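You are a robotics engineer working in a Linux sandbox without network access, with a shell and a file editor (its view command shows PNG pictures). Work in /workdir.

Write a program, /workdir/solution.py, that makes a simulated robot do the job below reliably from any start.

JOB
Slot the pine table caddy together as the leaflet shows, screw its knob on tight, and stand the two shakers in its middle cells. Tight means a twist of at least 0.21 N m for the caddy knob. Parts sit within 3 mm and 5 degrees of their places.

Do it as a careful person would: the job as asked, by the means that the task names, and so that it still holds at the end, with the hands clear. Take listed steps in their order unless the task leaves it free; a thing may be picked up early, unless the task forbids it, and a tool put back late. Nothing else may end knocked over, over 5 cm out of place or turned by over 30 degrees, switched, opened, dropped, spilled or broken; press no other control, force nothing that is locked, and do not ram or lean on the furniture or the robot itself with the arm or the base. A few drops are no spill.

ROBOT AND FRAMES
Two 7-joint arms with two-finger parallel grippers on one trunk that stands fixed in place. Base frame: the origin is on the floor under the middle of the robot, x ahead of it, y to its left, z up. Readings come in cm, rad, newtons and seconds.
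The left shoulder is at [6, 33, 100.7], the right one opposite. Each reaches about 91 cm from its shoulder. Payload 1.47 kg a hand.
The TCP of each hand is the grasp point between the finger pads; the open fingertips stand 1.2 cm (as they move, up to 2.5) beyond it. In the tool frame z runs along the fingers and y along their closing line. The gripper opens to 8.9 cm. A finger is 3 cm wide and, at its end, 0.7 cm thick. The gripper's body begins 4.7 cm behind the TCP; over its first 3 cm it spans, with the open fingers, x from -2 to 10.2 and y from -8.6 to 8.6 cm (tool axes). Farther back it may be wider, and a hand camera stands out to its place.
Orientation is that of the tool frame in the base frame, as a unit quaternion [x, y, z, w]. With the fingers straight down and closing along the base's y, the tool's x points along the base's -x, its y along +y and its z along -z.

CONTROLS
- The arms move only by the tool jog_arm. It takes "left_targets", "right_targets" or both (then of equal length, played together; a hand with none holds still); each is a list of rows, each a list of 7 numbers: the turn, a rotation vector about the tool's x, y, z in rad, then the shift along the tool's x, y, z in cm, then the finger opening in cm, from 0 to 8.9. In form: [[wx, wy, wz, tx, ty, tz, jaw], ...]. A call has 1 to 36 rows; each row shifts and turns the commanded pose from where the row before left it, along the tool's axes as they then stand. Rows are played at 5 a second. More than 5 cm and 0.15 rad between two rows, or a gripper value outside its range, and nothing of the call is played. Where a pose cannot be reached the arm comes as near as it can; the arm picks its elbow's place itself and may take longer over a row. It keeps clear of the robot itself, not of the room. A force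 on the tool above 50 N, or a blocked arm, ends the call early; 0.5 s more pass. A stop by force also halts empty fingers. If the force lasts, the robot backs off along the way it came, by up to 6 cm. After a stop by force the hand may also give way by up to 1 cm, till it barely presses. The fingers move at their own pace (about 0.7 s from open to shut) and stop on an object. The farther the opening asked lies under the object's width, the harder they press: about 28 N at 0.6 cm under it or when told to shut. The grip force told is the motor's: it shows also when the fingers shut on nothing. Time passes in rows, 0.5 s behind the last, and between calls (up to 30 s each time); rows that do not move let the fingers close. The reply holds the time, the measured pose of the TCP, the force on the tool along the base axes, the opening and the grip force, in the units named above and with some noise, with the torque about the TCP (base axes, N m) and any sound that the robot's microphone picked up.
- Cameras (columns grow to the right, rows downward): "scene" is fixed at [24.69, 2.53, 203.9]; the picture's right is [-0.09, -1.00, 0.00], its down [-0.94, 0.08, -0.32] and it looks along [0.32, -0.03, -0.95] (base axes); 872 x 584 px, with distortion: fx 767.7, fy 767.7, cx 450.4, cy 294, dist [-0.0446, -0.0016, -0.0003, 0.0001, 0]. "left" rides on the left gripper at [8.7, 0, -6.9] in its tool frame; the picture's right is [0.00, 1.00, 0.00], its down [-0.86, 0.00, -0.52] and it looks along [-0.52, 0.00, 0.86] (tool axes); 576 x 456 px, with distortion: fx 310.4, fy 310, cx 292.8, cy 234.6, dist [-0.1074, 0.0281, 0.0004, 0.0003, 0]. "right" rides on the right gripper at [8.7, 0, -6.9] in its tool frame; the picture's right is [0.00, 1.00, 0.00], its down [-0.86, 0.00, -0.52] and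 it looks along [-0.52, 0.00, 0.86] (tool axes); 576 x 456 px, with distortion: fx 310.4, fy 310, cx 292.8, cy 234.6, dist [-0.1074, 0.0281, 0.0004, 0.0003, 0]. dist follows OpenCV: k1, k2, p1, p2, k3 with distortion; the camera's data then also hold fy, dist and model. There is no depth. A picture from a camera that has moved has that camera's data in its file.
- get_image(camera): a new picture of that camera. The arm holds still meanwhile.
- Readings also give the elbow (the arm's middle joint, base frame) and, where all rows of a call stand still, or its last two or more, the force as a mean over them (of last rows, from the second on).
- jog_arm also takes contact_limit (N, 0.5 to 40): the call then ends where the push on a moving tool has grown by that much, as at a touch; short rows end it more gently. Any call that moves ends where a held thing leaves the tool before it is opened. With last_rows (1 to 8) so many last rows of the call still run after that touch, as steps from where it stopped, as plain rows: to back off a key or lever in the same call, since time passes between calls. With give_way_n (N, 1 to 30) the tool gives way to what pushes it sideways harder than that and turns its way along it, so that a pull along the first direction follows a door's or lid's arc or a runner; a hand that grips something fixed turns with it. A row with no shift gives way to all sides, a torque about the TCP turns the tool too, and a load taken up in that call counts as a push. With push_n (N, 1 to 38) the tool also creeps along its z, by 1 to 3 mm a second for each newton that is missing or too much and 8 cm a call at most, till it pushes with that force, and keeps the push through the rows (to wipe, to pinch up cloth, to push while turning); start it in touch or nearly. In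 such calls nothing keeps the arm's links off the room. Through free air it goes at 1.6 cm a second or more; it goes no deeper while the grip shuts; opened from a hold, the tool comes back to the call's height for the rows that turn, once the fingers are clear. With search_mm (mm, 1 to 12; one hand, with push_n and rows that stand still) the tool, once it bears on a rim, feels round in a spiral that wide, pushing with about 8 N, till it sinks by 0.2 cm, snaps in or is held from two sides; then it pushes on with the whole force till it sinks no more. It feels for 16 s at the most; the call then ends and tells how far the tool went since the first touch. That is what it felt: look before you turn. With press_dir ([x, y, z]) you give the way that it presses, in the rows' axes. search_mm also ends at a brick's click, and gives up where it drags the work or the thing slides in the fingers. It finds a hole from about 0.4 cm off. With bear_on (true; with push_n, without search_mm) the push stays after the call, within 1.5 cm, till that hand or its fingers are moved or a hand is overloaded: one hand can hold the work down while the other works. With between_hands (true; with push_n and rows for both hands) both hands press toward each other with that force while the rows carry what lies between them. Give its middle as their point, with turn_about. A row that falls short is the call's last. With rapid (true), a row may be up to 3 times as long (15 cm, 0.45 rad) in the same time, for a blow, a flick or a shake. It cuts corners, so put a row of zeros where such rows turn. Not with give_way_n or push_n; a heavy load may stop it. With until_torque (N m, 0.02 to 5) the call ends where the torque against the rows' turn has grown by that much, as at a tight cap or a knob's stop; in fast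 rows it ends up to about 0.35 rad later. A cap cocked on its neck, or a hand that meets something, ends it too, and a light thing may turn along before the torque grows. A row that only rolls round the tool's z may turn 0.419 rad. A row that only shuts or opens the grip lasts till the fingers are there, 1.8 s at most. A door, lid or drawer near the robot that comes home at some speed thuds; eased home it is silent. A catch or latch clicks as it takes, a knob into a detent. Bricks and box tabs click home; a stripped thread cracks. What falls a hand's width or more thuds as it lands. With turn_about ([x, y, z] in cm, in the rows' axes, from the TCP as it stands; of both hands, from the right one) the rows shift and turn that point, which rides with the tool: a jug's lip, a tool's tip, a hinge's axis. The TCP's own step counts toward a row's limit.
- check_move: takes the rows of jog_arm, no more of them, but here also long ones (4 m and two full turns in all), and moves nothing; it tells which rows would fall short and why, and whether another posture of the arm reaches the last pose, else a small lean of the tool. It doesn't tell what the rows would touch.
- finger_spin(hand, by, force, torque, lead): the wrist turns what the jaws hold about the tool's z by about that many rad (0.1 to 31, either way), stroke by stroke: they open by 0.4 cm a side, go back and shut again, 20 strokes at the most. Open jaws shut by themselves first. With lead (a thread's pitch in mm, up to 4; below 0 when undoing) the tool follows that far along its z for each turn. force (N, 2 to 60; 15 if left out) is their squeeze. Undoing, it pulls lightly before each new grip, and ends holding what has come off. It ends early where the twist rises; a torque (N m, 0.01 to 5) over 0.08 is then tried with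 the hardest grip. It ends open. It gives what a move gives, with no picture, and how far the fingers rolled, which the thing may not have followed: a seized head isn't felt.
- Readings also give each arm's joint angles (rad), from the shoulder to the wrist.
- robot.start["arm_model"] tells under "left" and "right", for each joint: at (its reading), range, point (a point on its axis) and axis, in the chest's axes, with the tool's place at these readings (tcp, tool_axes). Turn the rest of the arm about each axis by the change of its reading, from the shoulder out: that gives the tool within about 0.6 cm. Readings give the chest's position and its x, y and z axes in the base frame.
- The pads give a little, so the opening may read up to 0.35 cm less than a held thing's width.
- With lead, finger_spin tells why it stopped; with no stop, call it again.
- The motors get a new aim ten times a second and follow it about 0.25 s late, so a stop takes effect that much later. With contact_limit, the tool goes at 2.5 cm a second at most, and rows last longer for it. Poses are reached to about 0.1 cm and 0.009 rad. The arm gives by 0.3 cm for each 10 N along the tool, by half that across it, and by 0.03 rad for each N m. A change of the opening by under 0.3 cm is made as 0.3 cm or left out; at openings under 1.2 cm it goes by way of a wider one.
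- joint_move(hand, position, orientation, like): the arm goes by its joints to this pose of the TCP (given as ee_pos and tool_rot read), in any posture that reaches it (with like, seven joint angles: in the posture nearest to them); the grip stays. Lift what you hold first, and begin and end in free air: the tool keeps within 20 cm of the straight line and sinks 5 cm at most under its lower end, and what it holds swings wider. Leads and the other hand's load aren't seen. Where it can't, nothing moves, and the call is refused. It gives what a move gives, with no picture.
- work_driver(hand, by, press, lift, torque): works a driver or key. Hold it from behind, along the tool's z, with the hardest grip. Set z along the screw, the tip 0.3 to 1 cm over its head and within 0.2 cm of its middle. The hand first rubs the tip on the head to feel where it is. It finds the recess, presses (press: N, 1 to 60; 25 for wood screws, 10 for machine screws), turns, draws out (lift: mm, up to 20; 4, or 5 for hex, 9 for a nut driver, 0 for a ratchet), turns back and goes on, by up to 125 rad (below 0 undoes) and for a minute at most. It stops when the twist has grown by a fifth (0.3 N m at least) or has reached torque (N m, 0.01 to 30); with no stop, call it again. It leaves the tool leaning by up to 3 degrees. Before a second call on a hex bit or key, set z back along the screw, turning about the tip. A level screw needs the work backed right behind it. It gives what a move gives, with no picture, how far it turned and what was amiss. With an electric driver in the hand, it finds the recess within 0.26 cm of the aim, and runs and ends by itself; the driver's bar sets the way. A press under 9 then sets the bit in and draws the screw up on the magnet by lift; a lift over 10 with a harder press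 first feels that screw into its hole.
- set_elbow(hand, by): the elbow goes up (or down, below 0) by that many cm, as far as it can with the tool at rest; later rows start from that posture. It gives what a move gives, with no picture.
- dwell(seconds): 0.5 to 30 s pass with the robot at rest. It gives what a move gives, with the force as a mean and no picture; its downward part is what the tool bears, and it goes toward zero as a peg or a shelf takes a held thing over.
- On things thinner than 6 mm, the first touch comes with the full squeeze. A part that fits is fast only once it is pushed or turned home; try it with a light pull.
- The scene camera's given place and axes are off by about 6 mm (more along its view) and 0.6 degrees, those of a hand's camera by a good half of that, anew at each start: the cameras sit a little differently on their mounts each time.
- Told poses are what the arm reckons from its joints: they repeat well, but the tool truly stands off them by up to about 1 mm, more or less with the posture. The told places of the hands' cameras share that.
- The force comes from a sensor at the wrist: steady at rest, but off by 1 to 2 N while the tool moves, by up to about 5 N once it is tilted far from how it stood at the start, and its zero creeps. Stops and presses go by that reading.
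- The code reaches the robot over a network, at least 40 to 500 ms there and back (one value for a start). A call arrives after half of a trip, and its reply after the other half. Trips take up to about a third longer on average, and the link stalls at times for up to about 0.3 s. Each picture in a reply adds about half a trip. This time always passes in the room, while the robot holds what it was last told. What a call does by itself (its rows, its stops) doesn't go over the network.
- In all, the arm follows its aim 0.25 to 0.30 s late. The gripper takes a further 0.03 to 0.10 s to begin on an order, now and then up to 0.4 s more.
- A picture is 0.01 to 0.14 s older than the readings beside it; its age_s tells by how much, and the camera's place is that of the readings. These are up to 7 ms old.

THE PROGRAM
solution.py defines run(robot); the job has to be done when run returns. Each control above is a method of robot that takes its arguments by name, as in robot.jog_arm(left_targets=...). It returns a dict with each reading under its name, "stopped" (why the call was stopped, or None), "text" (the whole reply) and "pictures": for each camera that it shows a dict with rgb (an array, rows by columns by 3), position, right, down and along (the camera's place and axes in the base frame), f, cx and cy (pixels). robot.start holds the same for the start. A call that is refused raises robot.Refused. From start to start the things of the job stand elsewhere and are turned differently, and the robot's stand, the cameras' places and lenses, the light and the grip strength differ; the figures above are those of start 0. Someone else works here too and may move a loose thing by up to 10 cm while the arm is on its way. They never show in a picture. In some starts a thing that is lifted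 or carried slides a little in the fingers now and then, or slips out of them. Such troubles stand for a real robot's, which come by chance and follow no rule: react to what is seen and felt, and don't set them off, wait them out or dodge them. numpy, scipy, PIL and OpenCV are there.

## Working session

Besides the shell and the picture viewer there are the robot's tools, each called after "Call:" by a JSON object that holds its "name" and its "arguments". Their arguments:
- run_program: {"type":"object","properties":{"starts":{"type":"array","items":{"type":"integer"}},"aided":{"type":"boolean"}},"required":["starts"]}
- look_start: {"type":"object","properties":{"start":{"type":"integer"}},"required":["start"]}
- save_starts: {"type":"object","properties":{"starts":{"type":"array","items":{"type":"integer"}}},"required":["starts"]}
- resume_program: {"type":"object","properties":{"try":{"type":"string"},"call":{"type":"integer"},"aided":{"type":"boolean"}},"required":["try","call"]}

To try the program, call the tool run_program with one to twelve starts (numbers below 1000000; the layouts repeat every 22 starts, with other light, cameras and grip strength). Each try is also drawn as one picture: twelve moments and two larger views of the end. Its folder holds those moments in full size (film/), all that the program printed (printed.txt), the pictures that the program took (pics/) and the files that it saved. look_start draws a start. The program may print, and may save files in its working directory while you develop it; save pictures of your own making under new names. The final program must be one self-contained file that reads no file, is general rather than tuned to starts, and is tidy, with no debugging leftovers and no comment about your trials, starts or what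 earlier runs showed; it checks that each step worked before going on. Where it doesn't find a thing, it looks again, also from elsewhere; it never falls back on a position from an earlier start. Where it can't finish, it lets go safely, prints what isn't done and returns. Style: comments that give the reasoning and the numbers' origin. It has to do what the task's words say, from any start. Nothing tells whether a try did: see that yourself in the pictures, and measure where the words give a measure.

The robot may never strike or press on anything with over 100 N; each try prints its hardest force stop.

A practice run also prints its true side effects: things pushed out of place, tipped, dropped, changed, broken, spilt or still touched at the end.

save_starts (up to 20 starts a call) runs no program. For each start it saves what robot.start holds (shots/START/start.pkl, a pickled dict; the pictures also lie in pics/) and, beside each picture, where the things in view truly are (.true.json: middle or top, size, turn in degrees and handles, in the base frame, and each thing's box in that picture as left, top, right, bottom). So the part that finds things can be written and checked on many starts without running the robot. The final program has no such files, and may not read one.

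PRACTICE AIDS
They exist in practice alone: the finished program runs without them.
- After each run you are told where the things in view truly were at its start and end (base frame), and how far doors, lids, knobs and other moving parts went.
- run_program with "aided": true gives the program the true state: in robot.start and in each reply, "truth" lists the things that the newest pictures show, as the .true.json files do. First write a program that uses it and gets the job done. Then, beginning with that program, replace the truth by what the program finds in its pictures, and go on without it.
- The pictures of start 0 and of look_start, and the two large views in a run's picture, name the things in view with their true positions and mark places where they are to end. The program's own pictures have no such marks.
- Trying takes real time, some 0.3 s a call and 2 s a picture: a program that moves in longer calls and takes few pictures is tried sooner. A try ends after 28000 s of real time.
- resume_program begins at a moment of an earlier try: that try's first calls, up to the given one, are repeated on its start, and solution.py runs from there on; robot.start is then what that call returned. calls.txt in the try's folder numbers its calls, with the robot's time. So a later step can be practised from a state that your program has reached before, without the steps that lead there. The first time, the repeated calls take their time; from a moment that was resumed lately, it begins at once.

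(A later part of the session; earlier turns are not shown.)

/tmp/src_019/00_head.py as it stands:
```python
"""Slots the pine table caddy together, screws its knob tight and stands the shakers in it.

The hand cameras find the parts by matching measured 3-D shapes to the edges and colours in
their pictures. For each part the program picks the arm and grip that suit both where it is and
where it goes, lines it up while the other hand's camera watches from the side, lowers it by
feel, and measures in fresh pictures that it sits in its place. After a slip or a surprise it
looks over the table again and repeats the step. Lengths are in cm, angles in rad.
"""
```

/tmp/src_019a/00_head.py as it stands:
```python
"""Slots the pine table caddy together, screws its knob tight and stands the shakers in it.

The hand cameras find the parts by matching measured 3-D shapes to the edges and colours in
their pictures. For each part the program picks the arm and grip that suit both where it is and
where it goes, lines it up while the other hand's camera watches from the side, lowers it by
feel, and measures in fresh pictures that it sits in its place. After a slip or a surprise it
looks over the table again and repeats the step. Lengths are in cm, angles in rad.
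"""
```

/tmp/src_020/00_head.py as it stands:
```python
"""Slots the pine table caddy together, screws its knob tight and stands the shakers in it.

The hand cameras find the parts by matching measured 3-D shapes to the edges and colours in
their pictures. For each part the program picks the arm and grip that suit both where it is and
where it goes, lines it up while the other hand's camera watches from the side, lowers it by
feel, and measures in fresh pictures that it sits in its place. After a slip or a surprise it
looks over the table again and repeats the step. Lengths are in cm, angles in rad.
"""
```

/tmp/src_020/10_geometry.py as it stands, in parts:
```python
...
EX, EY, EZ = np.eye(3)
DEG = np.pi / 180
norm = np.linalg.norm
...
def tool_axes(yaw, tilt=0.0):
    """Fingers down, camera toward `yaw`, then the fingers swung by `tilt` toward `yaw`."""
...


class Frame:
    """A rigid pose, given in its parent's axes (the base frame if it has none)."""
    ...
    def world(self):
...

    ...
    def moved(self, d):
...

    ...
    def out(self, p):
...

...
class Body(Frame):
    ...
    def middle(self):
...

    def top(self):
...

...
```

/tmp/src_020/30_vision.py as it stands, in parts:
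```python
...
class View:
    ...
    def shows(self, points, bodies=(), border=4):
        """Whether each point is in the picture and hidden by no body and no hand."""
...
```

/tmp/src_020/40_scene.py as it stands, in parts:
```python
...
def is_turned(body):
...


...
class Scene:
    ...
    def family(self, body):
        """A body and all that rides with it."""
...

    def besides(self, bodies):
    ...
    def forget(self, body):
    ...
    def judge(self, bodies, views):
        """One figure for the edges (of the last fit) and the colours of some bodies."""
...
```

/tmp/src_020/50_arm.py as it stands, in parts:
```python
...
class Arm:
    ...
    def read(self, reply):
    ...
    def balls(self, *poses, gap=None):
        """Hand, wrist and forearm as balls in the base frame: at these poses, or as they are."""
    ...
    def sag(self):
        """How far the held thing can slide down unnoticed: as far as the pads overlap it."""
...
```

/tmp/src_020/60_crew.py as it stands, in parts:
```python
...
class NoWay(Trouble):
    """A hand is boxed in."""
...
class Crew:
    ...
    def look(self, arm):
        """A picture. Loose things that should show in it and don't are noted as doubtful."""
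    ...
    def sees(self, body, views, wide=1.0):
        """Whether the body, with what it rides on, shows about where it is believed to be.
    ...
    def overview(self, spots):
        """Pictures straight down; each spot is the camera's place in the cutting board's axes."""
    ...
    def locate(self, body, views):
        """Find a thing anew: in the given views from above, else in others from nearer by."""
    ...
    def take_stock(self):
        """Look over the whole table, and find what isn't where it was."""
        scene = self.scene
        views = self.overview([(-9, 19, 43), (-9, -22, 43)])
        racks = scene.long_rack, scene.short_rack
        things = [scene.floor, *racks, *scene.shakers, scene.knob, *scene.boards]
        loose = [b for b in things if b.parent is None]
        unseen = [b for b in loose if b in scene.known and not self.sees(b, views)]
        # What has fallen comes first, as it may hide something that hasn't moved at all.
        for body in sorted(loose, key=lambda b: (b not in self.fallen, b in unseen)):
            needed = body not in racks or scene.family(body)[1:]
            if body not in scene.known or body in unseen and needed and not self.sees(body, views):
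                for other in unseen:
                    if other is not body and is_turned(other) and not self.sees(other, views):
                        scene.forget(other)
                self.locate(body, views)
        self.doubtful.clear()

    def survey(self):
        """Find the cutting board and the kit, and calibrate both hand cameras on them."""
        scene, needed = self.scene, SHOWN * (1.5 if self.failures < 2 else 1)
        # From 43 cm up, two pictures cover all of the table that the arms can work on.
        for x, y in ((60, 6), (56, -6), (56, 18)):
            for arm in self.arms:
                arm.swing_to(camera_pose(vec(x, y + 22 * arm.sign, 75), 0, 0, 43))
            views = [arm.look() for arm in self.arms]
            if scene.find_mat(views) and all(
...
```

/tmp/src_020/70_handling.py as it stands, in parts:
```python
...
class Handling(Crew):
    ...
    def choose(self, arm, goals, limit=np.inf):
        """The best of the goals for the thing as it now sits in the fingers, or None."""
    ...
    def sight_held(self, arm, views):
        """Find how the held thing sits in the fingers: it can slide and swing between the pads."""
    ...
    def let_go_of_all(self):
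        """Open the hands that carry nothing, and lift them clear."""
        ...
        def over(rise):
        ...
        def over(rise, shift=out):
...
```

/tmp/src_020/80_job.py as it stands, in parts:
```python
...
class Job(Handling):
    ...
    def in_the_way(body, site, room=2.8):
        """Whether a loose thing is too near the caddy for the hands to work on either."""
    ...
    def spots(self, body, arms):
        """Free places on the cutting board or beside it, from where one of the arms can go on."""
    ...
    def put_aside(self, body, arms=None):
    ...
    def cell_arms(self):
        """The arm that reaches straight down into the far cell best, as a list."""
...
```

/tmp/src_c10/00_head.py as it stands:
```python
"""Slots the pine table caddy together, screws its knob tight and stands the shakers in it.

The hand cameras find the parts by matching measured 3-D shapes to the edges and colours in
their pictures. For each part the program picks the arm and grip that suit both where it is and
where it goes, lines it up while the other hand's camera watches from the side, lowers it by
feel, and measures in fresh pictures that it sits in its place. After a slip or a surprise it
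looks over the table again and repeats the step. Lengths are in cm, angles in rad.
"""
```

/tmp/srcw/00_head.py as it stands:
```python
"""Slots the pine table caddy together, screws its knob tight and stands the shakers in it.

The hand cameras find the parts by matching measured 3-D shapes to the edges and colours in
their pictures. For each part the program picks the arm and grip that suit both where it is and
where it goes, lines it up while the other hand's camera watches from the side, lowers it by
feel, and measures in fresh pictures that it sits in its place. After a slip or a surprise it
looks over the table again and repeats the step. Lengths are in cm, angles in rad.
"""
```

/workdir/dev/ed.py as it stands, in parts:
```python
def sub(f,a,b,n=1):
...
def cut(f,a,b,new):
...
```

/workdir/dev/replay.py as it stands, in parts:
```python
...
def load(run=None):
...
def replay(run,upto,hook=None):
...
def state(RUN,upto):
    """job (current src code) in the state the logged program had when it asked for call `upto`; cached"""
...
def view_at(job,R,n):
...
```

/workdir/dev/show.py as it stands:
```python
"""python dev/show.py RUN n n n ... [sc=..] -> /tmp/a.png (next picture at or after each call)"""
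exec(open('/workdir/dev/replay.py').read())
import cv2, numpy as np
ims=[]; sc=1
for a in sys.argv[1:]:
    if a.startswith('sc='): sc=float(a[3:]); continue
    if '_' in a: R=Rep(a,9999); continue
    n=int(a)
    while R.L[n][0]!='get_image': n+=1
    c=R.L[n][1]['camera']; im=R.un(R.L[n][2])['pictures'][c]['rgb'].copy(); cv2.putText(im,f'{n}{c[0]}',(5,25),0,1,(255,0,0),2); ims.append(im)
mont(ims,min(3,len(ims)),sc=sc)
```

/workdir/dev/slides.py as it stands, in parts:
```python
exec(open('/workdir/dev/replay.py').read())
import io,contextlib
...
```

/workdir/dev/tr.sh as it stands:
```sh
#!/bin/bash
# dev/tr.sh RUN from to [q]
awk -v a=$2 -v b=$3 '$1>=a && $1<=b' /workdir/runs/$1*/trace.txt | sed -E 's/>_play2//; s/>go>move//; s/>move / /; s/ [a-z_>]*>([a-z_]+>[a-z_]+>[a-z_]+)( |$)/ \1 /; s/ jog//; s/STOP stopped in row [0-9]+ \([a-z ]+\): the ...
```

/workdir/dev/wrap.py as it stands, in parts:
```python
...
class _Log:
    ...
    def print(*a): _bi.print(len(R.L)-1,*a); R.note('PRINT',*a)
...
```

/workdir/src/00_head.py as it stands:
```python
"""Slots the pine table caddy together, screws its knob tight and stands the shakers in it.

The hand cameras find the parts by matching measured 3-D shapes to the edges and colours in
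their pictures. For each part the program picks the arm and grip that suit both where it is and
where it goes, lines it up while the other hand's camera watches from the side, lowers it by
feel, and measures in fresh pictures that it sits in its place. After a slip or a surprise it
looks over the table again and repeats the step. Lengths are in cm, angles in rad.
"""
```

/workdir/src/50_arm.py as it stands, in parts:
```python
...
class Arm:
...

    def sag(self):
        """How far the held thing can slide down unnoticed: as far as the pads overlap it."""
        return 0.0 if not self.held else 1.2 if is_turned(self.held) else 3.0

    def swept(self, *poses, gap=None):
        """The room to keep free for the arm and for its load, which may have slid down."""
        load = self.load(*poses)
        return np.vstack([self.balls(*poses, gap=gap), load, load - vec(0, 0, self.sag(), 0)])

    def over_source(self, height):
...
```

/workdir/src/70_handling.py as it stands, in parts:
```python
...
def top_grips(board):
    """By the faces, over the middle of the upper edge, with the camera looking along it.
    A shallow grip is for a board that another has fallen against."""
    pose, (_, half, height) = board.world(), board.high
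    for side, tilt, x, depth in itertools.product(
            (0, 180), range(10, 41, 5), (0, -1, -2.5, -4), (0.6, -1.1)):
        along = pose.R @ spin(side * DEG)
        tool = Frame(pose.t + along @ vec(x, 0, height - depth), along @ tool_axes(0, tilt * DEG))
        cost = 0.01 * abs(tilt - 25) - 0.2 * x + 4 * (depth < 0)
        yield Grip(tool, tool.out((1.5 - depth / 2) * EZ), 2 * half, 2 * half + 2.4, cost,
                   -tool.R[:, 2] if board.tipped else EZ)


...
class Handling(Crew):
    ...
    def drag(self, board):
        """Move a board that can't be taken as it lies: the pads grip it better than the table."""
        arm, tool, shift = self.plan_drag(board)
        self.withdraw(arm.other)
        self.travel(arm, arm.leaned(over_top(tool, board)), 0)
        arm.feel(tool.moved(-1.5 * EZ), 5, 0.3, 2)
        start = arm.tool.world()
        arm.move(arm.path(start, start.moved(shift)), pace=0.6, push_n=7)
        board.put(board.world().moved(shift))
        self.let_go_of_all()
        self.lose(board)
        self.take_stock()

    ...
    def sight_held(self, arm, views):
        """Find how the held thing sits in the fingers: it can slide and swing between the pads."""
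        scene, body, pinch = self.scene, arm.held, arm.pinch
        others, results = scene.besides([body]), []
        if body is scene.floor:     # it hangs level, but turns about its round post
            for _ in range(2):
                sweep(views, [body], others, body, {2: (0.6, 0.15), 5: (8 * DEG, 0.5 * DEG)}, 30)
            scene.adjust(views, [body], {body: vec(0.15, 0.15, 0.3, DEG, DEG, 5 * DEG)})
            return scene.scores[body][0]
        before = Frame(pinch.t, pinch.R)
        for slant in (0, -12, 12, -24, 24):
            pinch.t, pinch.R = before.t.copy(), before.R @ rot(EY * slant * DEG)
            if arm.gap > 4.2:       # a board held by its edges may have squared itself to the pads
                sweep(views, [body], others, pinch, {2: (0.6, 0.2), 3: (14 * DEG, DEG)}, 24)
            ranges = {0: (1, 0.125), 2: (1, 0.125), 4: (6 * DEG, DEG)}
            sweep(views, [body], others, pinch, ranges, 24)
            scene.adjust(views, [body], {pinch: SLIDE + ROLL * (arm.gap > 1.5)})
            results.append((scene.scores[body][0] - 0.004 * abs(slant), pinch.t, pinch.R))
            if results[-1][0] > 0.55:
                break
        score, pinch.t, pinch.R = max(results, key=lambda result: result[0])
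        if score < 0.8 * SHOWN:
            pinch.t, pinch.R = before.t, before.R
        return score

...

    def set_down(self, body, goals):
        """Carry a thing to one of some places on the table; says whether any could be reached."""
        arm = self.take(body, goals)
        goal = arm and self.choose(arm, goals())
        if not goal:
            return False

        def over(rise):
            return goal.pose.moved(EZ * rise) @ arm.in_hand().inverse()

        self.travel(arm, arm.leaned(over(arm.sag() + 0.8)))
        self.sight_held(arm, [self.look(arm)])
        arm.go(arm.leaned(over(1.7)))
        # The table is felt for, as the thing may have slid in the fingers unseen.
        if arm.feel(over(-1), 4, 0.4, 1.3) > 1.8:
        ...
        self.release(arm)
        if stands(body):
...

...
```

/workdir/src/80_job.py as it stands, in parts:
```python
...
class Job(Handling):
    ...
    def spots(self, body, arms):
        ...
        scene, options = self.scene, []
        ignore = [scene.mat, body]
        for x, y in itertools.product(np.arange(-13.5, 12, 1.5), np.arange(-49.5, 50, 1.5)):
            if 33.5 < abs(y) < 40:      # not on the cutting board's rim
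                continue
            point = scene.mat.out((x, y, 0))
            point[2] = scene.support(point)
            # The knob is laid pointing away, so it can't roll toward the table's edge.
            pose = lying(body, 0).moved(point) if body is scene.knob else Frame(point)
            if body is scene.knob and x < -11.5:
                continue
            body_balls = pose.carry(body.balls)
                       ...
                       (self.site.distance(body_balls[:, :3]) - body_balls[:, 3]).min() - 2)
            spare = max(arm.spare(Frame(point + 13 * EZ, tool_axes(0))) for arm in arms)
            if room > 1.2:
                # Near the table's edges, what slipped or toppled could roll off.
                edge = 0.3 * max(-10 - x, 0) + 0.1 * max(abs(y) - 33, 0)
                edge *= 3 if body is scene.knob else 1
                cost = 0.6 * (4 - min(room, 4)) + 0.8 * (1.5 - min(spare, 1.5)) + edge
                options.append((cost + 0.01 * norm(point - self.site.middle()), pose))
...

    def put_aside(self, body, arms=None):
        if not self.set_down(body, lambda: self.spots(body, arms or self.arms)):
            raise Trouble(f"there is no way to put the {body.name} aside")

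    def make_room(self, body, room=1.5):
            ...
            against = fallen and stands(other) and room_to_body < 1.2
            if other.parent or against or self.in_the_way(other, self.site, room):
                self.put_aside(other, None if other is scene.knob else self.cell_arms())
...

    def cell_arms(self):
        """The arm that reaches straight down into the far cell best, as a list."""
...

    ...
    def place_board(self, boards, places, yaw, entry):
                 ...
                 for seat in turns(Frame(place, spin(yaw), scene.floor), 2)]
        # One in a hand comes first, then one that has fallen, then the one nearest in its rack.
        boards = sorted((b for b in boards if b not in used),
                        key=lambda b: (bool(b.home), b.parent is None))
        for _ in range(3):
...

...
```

```bash
cd /workdir; dev/tr.sh 020_start87 232 256;  dev/tr.sh 020_start79 384 401; dev/tr.sh 020_start86 364 392; python dev/show.py 020_start87 240 245 247 251 253 255 sc=0.9
```

```text
232 t436 r fit_in>take>close_on c6 p 54.2 -18.1 78.1 g 5.4 
233 t437 r take>close_on>set_jaw  p 54.2 -18.1 78.1 g 3.2 
234 t439 r bring>fit_in>take  p 54.2 -18.0 80.6 g 3.2 
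235 t444 r bring>fit_in>travel  p 60.0 2.6 93.8 g 4.3 
236 t445 dwe r bring>fit_in>travel  p 59.9 2.5 93.7 g 4.3 
237 t447 r bring>fit_in>travel  p 59.9 2.5 93.7 g 0.0 
237 t447 PRINT put the knob on the post: the knob slipped out of the fingers
238 t449 r _attempt>let_go_of_all  p 60.0 2.5 99.2 g 1.4 
239 t450 r _attempt>let_go_of_all>set_jaw  p 60.0 2.5 99.2 g 8.8 
240 t453 l take_stock>overview>travel  p 55.2 28.3 107.4 g 8.8 
241 t453 pic l take_stock>overview>look 
242 t457 r take_stock>overview>travel  p 55.1 -12.5 107.4 g 8.8 
243 t457 pic r take_stock>overview>look 
244 t460 r locate>overview>travel  p 45.2 3.7 97.4 g 8.8 
245 t460 pic r locate>overview>look 
246 t462 r locate>overview>travel  p 58.3 3.4 97.4 g 8.8 
247 t462 pic r locate>overview>look 
248 t488 r make_way>withdraw>travel  p 50.0 -49.0 100.5 g 8.8 
249 t490 l locate>overview>travel  p 61.3 18.4 97.3 g 8.8 
250 t490 pic l locate>overview>look 
251 t494 r locate>overview>travel  p 52.4 0.4 97.2 g 8.8 
252 t494 pic r locate>overview>look 
253 t517 r make_way>withdraw>travel  p 50.0 -49.1 100.5 g 8.8 
254 t520 l locate>look_at>travel  p 55.4 5.3 91.0 g 8.8 
255 t520 pic l take_stock>locate>look 
255 t520 PRINT put the knob on the post: there is no way to put the knob aside
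256 t527 l take_stock>overview>travel  p 55.2 28.4 107.3 g 8.8 
384 t731 r bring>fit_in>line_up  p 56.9 8.0 93.7 g 3.4 
385 t732 r bring>fit_in>line_up  p 56.7 8.0 93.7 g 3.4 
386 t737 r fit_in>lower>feel c5 p 56.8 7.9 86.7 g 3.4 
387 t738 r place_shaker>bring>fit_in  p 57.3 8.0 86.7 g 3.4 
388 t740 r fit_in>lower>feel c5 p 57.3 8.0 86.0 g 3.4 STOPF
389 t743 r bring>fit_in>release  p 57.3 8.1 91.4 g 5.8 
390 t744 r fit_in>release>set_jaw  p 57.3 8.0 91.4 g 8.8 
391 t744 pic r sight_caddy>look>look 
392 t744 pic l sight_caddy>look>look 
392 t744 PRINT stand shaker 2 in its cell: the shaker doesn't sit in its place
393 t748 l take_stock>overview>travel  p 55.8 28.5 107.3 g 8.8 
394 t748 pic l take_stock>overview>look 
395 t750 r take_stock>overview>travel  p 55.0 -12.4 107.3 g 8.8 
396 t750 pic r take_stock>overview>look 
397 t755 l is_in>look_at>travel  p 54.3 17.5 91.1 g 8.8 
398 t755 pic l sight_caddy>look>look 
399 t755 pic r sight_caddy>look>look 
399 t755 == stand shaker 2 in its cell True
400 t760 l finish>withdraw>travel  p 49.8 49.0 100.6 g 8.8 
401 t763 r finish>withdraw>travel  p 49.9 -49.0 100.8 g 8.8 
401 t763 PRINT The caddy is done.
364 t702 pic r sight_caddy>look>look 
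365 t705 l bring>fit_in>line_up  p 65.8 9.4 93.7 g 3.4 
366 t710 l fit_in>lower>feel c5 p 65.8 9.4 86.8 g 3.4 
367 t711 l place_shaker>bring>fit_in  p 65.4 9.5 86.7 g 3.4 
368 t712 l fit_in>lower>feel c5 p 65.3 9.5 86.2 g 3.4 STOPF
369 t714 l fit_in>lower>feel c5 p 65.5 9.5 86.0 g 3.4 STOPF
370 t716 l bring>fit_in>release  p 65.4 9.5 91.4 g 4.6 
371 t718 l fit_in>release>set_jaw  p 65.4 9.5 91.4 g 8.8 
372 t718 pic l sight_caddy>look>look 
373 t718 pic r sight_caddy>look>look 
373 t718 PRINT stand shaker 1 in its cell: the shaker doesn't sit in its place
374 t721 l take_stock>overview>travel  p 56.3 27.8 107.3 g 8.8 
375 t721 pic l take_stock>overview>look 
376 t725 r take_stock>overview>travel  p 56.0 -13.1 107.2 g 8.8 
377 t725 pic r take_stock>overview>look 
378 t729 l is_in>look_at>travel  p 55.9 8.0 90.8 g 8.8 
379 t729 pic l sight_caddy>look>look 
380 t729 pic r sight_caddy>look>look 
381 t733 r take>withdraw>travel  p 49.8 -49.0 100.6 g 8.8 
382 t735 l fit_in>take>travel  p 65.6 9.5 91.1 g 8.8 
383 t735 pic l take>look>look 
384 t737 l fit_in>take>close_on  p 65.7 9.5 91.2 g 5.8 
385 t741 l fit_in>take>close_on c6 p 65.7 9.5 86.1 g 5.8 
386 t742 l take>close_on>set_jaw  p 65.7 9.4 86.1 g 3.4 
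387 t744 l bring>fit_in>take  p 65.7 9.5 88.6 g 3.4 
388 t747 l bring>fit_in>travel  p 67.1 9.4 100.6 g 3.4 
389 t749 l bring>fit_in>travel  p 67.1 9.3 95.4 g 3.4 
390 t752 r fit_in>post_watcher>travel  p 58.9 -4.3 99.2 g 8.8 
391 t752 pic l sight_caddy>look>look 
392 t752 pic r sight_caddy>look>look 
```

View /tmp/a.png

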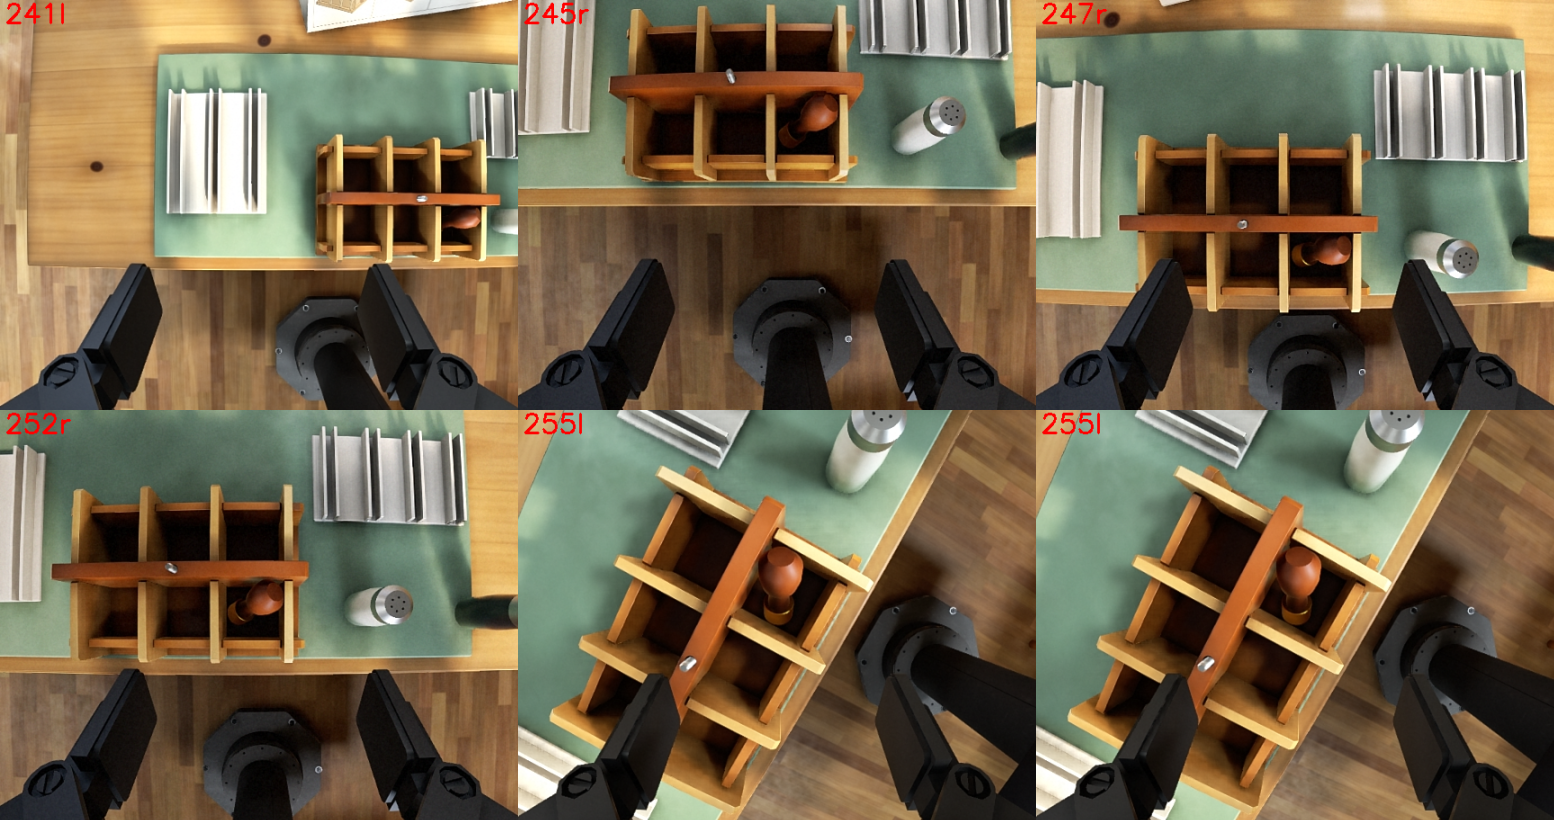

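```bash
sleep 420; grep -v -E "shaker|knob" /tmp/slides.txt; grep -E "shaker|knob" /tmp/slides.txt | awk '{for(i=1;i<=NF;i++) if($i=="ang" && ($(i+1)>9 || $(i+3)<-0.4)) print}'; cat /tmp/slides.err | tail -3; pgrep -f slides.py | wc -l
```

```text
019_start68 71 80 side rail off [0.21 0.01 1.02] shift [-0.03  0.31 -0.77] ang 1 low -0.8 sc 0.52
019_start68 161 166 cross board off [-2.29  0.02  1.22] shift [-0.17 -0.05 -1.25] ang 1 low -1.4 sc 0.43
019_start69 125 146 cross board off [-2.29  0.02  1.22] shift [ 0.02  0.05 -1.57] ang 6 low -2.4 sc 0.75
019_start69 161 166 cross board off [-2.29  0.05  1.22] shift [-0.07 -0.03 -0.37] ang 3 low -0.7 sc 0.77
019_start69 182 187 cross board off [0.21 0.01 1.22] shift [-0.07 -0.04 -0.7 ] ang 1 low -0.8 sc 0.78
019_start69 209 228 middle rail off [-0.4  -0.02  1.96] shift [ 0.   -0.07 -0.87] ang 3 low -0.4 sc 0.79
019_start71 81 87 side rail off [0.21 0.06 1.02] shift [-0.04  0.41 -0.34] ang 1 low -0.4 sc 0.59
019_start74 56 61 side rail off [0.21 0.02 1.02] shift [-0.04  0.41 -0.82] ang 1 low -0.8 sc 0.53
019_start74 79 85 side rail off [0.21 0.04 1.02] shift [ 0.02 -0.03 -0.62] ang 1 low -0.6 sc 0.64
019_start75 100 106 side rail off [0.21 0.03 1.02] shift [-0.05 -0.15 -0.53] ang 0 low -0.5 sc 0.64
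019_start77 129 134 cross board off [-2.29 -0.07  1.22] shift [-0.16 -0.05 -1.02] ang 8 low -2.1 sc 0.72
020_start81 73 79 side rail off [ 0.31 -0.06  1.04] shift [-0.08 -0.12 -0.59] ang 1 low -0.7 sc 0.68
020_start81 117 123 cross board off [0.31 0.03 1.24] shift [-0.04 -0.01 -0.37] ang 0 low -0.4 sc 0.70
020_start81 179 185 cross board off [0.21 0.03 1.22] shift [ 0.01 -0.02 -0.66] ang 1 low -0.7 sc 0.74
020_start83 117 123 cross board off [ 0.59 -0.03  1.27] shift [ 0.02 -0.01 -0.54] ang 0 low -0.6 sc 0.75
020_start85 68 74 side rail off [ 0.21 -0.02  1.02] shift [-0.04 -0.17 -0.51] ang 1 low -0.5 sc 0.71
020_start85 112 118 cross board off [-0.49 -0.07  1.31] shift [ 0.04  0.   -1.07] ang 0 low -1.1 sc 0.73
019_start67 323 327 shaker off [ 0.   -0.04  1.19] shift [-0.16  1.52  1.01] ang 31 low 1.5 sc 0.48
020_start79 342 349 shaker off [-0.  -0.   3.7] shift [-0.09 -0.04 -0.52] ang 3 low -0.5 sc 0.79
7
```

```bash
cd /workdir; cat > /tmp/e.py <<'EOF'
exec(open('/workdir/dev/ed.py').read())
cut(A,'    def sag(self):','    def swept','''    def sag(self):
        """How far the held thing can sink unnoticed. It can slide as far as the pads overlap it,
        and a board that is held off its middle then also swings, so that one end droops."""
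        if not self.held or is_turned(self.held):
            return 1.2 if self.held else 0.0
        lever = norm((self.held.middle() - self.pinch.world().t)[:2])
        return 3.0 + 2 * min(lever, 2.2)

''')
sub(H,'cost = 0.01 * abs(tilt - 25) - 0.2 * x + 4 * (depth < 0)','cost = 0.01 * abs(tilt - 25) - 0.9 * x + 4 * (depth < 0)')
sub(H,'''    A shallow grip is for a board that another has fallen against."""''','''    Off the middle the board may swing; a shallow grip is for one that another has fallen against.
    """''')
sub(H,'for slant in (0, -12, 12, -24, 24):','for slant in (0, -12, 12, -24, 24, -36, 36, -48, 48):')
sub(H,'''    def set_down(self, body, goals):''','''    def regroup(self):
        """After trouble: see how a load now hangs before it is moved, get clear and take stock."""
        for arm in self.arms:
            if arm.held:
                self.sight_held(arm, [arm.look(), arm.other.look()])
        self.let_go_of_all()
        self.take_stock()

    def set_down(self, body, goals):''')
sub(J,'''                    self.let_go_of_all()
                    self.take_stock()
                step()''','''                    self.regroup()
                step()''')
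# nearest first
sub(J,'''        # One in a hand comes first, then one that has fallen, then the one nearest in its rack.
        boards = sorted((b for b in boards if b not in used),
                        key=lambda b: (bool(b.home), b.parent is None))''','''        # One in a hand comes first, then one that has fallen, then the nearest in the rack, which
        # has no others to pass over.
        boards = sorted((b for b in boards if b not in used), key=lambda b: (
            bool(b.home), b.parent is None, norm(b.middle() - scene.floor.middle())))''')
# spots: the carrying arm has to reach them too
sub(J,'''        ignore = [scene.mat, body]
''','''        ignore = [scene.mat, body]

        def spare(arm, point):
            return arm.spare(Frame(np.r_[point[:2], scene.top() + 13], tool_axes(0)))

        # The arm that brings the thing there has to reach the place as well.
        reach = min(-2, max(spare(arm, body.middle()) for arm in self.arms))
        carriers = ([arm for arm in self.arms if arm.held is body]
                    or [arm for arm in self.arms if spare(arm, body.middle()) >= reach])
''')
sub(J,'''            spare = max(arm.spare(Frame(point + 13 * EZ, tool_axes(0))) for arm in arms)
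            if room > 1.2:
''','''            if room > 1.2:
                least = min(max(spare(arm, point) for arm in group) for group in (arms, carriers))
''')
sub(J,'0.8 * (1.5 - min(spare, 1.5)) + edge','0.8 * (1.5 - min(least, 1.5)) + edge')
cut(J,'            if other.parent or against or self.in_the_way','    def cell_arms','''            arms = self.arms if other is scene.knob else self.cell_arms()
            if other.parent:
                self.put_aside(other, arms)
            elif against or self.in_the_way(other, self.site, room):
                # What can't be taken, as when the body lies on it, has to wait.
                if self.set_down(other, functools.partial(self.spots, other, arms)) and against:
                    self.doubtful.add(body)

''')
sub(J,'''    def put_aside(self, body, arms=None):
        if not self.set_down(body, lambda: self.spots(body, arms or self.arms)):''','''    def put_aside(self, body, arms):
        if not self.set_down(body, lambda: self.spots(body, arms)):''')
cut(C,'            needed = body not in racks or','    def survey','''            if body in scene.known:
                # An empty rack doesn't matter, and what is hidden can't be told to have moved.
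                group = scene.family(body)
                points = body.world().out(body.balls[:, :3])
                shown = max(view.shows(points, scene.besides(group)).mean() for view in views)
                if (body not in unseen or body in racks and len(group) == 1 or shown < 0.4
                        or self.sees(body, views)):
                    continue
            for other in unseen:
                if other is not body and is_turned(other) and not self.sees(other, views):
                    scene.forget(other)
            self.locate(body, views)
        self.doubtful.clear()

''')
EOF
python /tmp/e.py; sed -n '/def take_stock/,/def survey/p' src/60_crew.py; pgrep -f slides.py | wc -l
```

```text
    def take_stock(self):
        """Look over the whole table, and find what isn't where it was."""
        scene = self.scene
        views = self.overview([(-9, 19, 43), (-9, -22, 43)])
        racks = scene.long_rack, scene.short_rack
        things = [scene.floor, *racks, *scene.shakers, scene.knob, *scene.boards]
        loose = [b for b in things if b.parent is None]
        unseen = [b for b in loose if b in scene.known and not self.sees(b, views)]
        # What has fallen comes first, as it may hide something that hasn't moved at all.
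        for body in sorted(loose, key=lambda b: (b not in self.fallen, b in unseen)):
            if body in scene.known:
                # An empty rack doesn't matter, and what is hidden can't be told to have moved.
                group = scene.family(body)
                points = body.world().out(body.balls[:, :3])
                shown = max(view.shows(points, scene.besides(group)).mean() for view in views)
                if (body not in unseen or body in racks and len(group) == 1 or shown < 0.4
                        or self.sees(body, views)):
                    continue
            for other in unseen:
                if other is not body and is_turned(other) and not self.sees(other, views):
                    scene.forget(other)
            self.locate(body, views)
        self.doubtful.clear()

    def survey(self):
7
```

```bash
cd /workdir; cat > /tmp/e.py <<'EOF'
exec(open('/workdir/dev/ed.py').read())
cut(C,'        views = self.overview([(-9, 19, 43), (-9, -22, 43)])','    def survey','''        views = self.overview([(-9, 19, 43), (-9, -22, 43)])
        if not views:
            raise NoWay("no hand can get over the table to look")
        racks = [rack for rack in (scene.long_rack, scene.short_rack) if scene.family(rack)[1:]]
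        things = [scene.floor, *racks, *scene.shakers, scene.knob, *scene.boards]
        loose = [b for b in things if b.parent is None]
        unseen = [b for b in loose if b in scene.known and not self.sees(b, views)]
        for rack in scene.long_rack, scene.short_rack:  # an empty one only has to be kept clear of
            if rack not in racks:
                self.sees(rack, views)
        # What has fallen comes first, as it may hide something that hasn't moved at all.
        for body in sorted(loose, key=lambda b: (b not in self.fallen, b in unseen)):
            group, points = scene.family(body), body.world().out(body.balls[:, :3])
            shown = max(view.shows(points, scene.besides(group)).mean() for view in views)
            if body in unseen and shown < 0.4:
                scene.known = scene.besides(group) + group
            elif body not in scene.known or body in unseen and not self.sees(body, views):
                for other in unseen:
                    if other is not body and is_turned(other) and not self.sees(other, views):
                        scene.forget(other)
                self.locate(body, views)
        self.doubtful.clear()

''')
EOF
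python /tmp/e.py; cat > /tmp/t1.py <<'EOF'
exec(open('/workdir/dev/replay.py').read())
exec(compile(open('/workdir/src/00_head.py').read(),'h','exec'))
job,R=state('020_start83',142)
arm=job.arms[1]; s=job.scene
V=[view_at(job,R,n) for n in (142,143)]
t0,R0=arm.pinch.t.copy(),arm.pinch.R.copy(); print('sag',arm.sag())
for vs in (V,V[:1]):
    arm.pinch.t,arm.pinch.R=t0.copy(),R0.copy(); c=time.time()
    print(job.sight_held(arm,vs),arm.held.world().t,arm.held.world().R[:,0],time.time()-c)
job,R=state('020_start89',406)
arm=job.arms[1]; s=job.scene
goals=job.spots(arm.held,job.cell_arms())
print([g.pose.t for g in goals[::18]], job.choose(arm,goals).pose.t)
for RUN,n in (('020_start79',393),('020_start86',374),('020_start86',381)):
    load(RUN); o=Handling.offset
    def off(j,b,seat,v):
        r=o(j,b,seat,v)
        if b.name=='shaker': print(RUN,j.arms[0].robot.n,np.array(r)*[1,1,1/DEG],j.scene.scores[b],'judge',j.scene.judge([b],v),b.t-seat.t)
        return r
    Handling.offset=off
    if n!=374: replay(RUN,n+8)
EOF
python /tmp/t1.py
```

```text
sag 7.373053738043895
0.5841543127728045 [60.94 11.29 82.92] [-0.89  0.03  0.46] 0.43564486503601074
0.5887926004522418 [60.62 11.3  82.96] [-0.91  0.03  0.41] 0.25041651725769043
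[array([ 56.38, -13.49,  74.84]), array([ 59.38, -13.46,  74.84]), array([ 56.41, -16.49,  74.84]), array([ 59.41, -16.46,  74.84]), array([ 62.38, -13.43,  74.84]), array([ 56.44, -19.49,  74.84]), array([ 62.41, -16.43,  74.84])] [ 56.38 -13.49  74.84]
INJECT [6]
lay the caddy floor ready: the caddy floor slipped out of the fingers
slot in cross board 3: the cross board slipped out of the fingers
020_start79 366 [0.13 0.   0.05] (np.float64(0.8075343033193089), 267) judge 0.7783814403835937 [ 0.12 -0.07  0.  ]
020_start79 392 [ 0.29 -0.07  3.16] (np.float64(0.8039572484412061), 146) judge 0.7524215273872826 [ 0.44  0.34 -0.06]
stand shaker 2 in its cell: the shaker doesn't sit in its place
020_start79 399 [ 0.05 -0.04  0.15] (np.float64(0.7960346292643056), 358) judge 0.7744032534690798 [ 0.03  0.03 -0.04]
INJECT [3, 9]
slot in side rail 2: the side rail slipped out of the fingers
put the knob on the post: the knob slipped out of the fingers
020_start86 373 [ 0.35 -0.02  0.22] (np.float64(0.8747198576079755), 327) judge 0.8487637787472048 [-0.07 -0.36 -0.02]
stand shaker 1 in its cell: the shaker doesn't sit in its place
020_start86 380 [ 0.32 -0.03  0.19] (np.float64(0.7831539401118419), 290) judge 0.7570488087747805 [-0.1  -0.32 -0.03]
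stop at 389 jog_arm
```

```bash
cd /workdir; dev/tr.sh 020_start84 124 140; dev/tr.sh 020_start89 176 250 | grep -v "overview>travel"; python dev/show.py 020_start89 182 186 188 194 200 241 sc=0.8
```

```text
124 t260 r fit_in>take>travel  p 73.3 -24.9 86.0 g 8.8 
125 t260 pic r take>look>look 
126 t262 r fit_in>take>close_on  p 73.3 -25.1 86.0 g 3.2 
127 t265 r fit_in>take>close_on c6 p 73.3 -25.0 80.7 g 3.2 
128 t266 r take>close_on>set_jaw  p 73.3 -25.0 80.7 g 0.8 
129 t268 r place_board>fit_in>take  p 73.3 -25.0 83.2 g 0.8 
130 t274 r place_board>fit_in>travel  p 62.3 17.9 91.2 g 0.8 
131 t275 r place_board>fit_in>travel  p 62.4 17.9 90.3 g 0.8 
131 t275 PRINT slot in cross board 1: there is no free way for the left hand
132 t282 r overview>withdraw>travel  p 73.2 -24.9 92.1 g 0.8 
133 t284 l overview>travel>swing_over  p 39.9 11.4 101.6 g 8.8 
134 t287 joi l travel>swing_over>swing_to  p 57.9 27.4 107.3 g 8.8 
135 t288 l take_stock>overview>travel  p 57.9 27.4 107.3 g 8.8 
136 t288 pic l take_stock>overview>look 
137 t292 l take_stock>overview>travel  p 57.0 -0.5 107.2 g 8.8 
138 t292 pic l take_stock>overview>look 
139 t297 l make_way>withdraw>travel  p 49.9 49.0 100.7 g 8.8 
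140 t302 r place_board>fit_in>travel  p 62.4 18.0 91.4 g 0.8 
176 t326 l place_board>fit_in>travel  p 63.8 9.1 96.3 g 2.5 
177 t327 dwe r place_board>fit_in>travel  p 49.9 -48.9 100.7 g 8.8 
178 t329 l place_board>fit_in>travel  p 63.7 9.1 96.3 g 0.0 
178 t329 PRINT slot in the middle rail: the middle rail slipped out of the fingers
179 t331 l _attempt>let_go_of_all  p 63.7 9.1 101.8 g 1.4 
180 t332 l _attempt>let_go_of_all>set_jaw  p 63.7 9.1 101.8 g 8.8 
182 t336 pic l take_stock>overview>look 
184 t339 pic r take_stock>overview>look 
186 t342 pic l locate>overview>look 
188 t344 pic l locate>overview>look 
189 t371 l locate>look_at>travel  p 51.2 10.3 92.6 g 8.8 
190 t371 pic l take_stock>locate>look 
191 t382 l take>withdraw>travel  p 49.8 49.0 100.6 g 8.8 
192 t391 r fit_in>take>travel  p 46.2 7.9 107.3 g 3.8 
193 t392 r fit_in>take>travel  p 46.2 8.1 107.3 g 3.8 
194 t394 r fit_in>take>travel  p 46.1 8.1 80.7 g 3.8 
195 t394 pic r take>look>look 
197 t397 pic l take_stock>overview>look 
198 t400 l make_way>withdraw>travel  p 49.9 49.0 100.6 g 8.8 
201 t411 pic r take_stock>overview>look 
202 t424 joi l travel>swing_over>swing_to  p 62.7 10.6 97.4 g 8.8 
204 t426 pic l locate>overview>look 
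206 t428 pic r locate>overview>look 
208 t442 pic l locate>overview>look 
210 t445 pic r locate>overview>look 
212 t457 pic l locate>overview>look 
214 t459 pic r locate>overview>look 
214 t459 PRINT slot in the middle rail: the middle rail is nowhere to be seen
216 t470 pic l take_stock>overview>look 
218 t472 pic r take_stock>overview>look 
220 t486 pic l locate>overview>look 
222 t489 pic r locate>overview>look 
224 t502 pic l locate>overview>look 
226 t505 pic r locate>overview>look 
228 t517 pic l locate>overview>look 
230 t519 pic r locate>overview>look 
230 t519 PRINT slot in the middle rail: the middle rail is nowhere to be seen
232 t530 pic l take_stock>overview>look 
234 t532 pic r take_stock>overview>look 
236 t544 pic l locate>overview>look 
238 t546 pic r locate>overview>look 
240 t558 pic l locate>overview>look 
242 t562 pic r locate>overview>look 
244 t574 pic l locate>overview>look 
246 t576 pic r locate>overview>look 
247 t589 l locate>look_at>travel  p 54.3 17.1 91.6 g 8.8 
248 t589 pic l take_stock>locate>look 
249 t603 joi r travel>swing_over>swing_to  p 50.0 -48.8 100.7 g 8.8 
250 t605 r take>withdraw>travel  p 49.9 -49.1 100.7 g 8.8 
```

View /tmp/a.png

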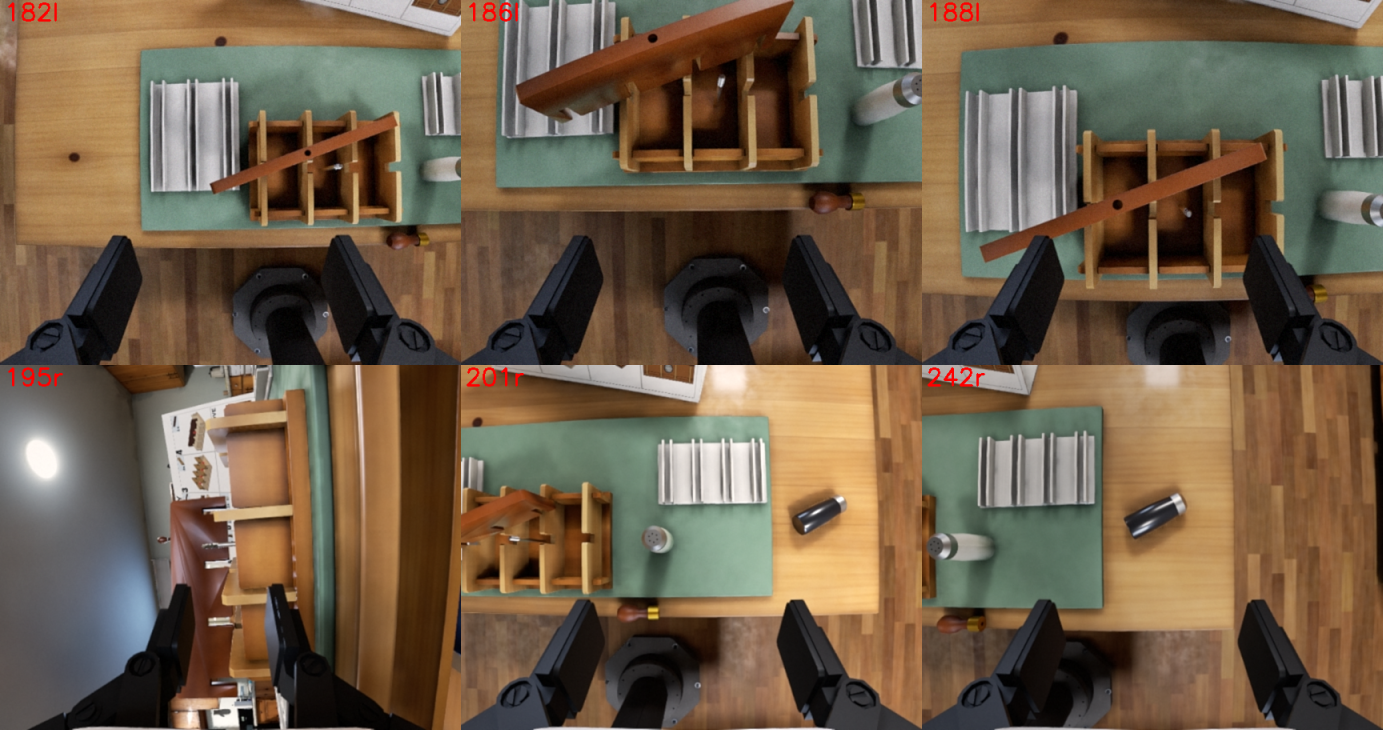

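```bash
cd /workdir; pkill -f slides.py; ps aux | grep python | head; wc -l src/*; ls runs | tail -15; cat dev/build.sh; cat dev/batch.sh
```

```text
agent    11327  0.0  0.0   7696  3260 ?        S    20:38   0:00 timeout 900 python dev/slides.py 020_start89
agent    11328 98.5  0.0      0     0 ?        R    20:38   1:49 [python3.13]
agent    11379  0.0  0.0   4320  2684 ?        S    20:39   0:00 grep python
     8 src/00_head.py
   337 src/10_geometry.py
   160 src/20_parts.py
   434 src/30_vision.py
   310 src/40_scene.py
   316 src/50_arm.py
   343 src/60_crew.py
   654 src/70_handling.py
   369 src/80_job.py
  2931 total
019_start75
019_start76
019_start77
020_start78
020_start79
020_start80
020_start81
020_start82
020_start83
020_start84
020_start85
020_start86
020_start87
020_start88
020_start89
#!/bin/bash
cd /workdir; cat src/*.py > solution.py; [ "$1" = final ] || cat dev/wrap.py >> solution.py; [ "$1" = inject ] && cat dev/inject.py >> solution.py; python -m py_compile solution.py && wc -l solution.py
#!/bin/bash
# dev/batch.sh TAG "starts" opts...   -> /tmp/mock/TAG_N.txt
t=$1; s=$2; shift 2; mkdir -p /tmp/mock; cd /workdir
echo $s | tr ' ' '\n' | xargs -P 2 -I{} sh -c "timeout 900 python dev/mock.py {} $* > /tmp/mock/${t}_{}.txt 2>&1"
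for n in $s; do grep -v -E ' OK t|^   (seated|set down|travel|touch|joint_move)' /tmp/mock/${t}_$n.txt | cut -c1-200 | head -14; done
```

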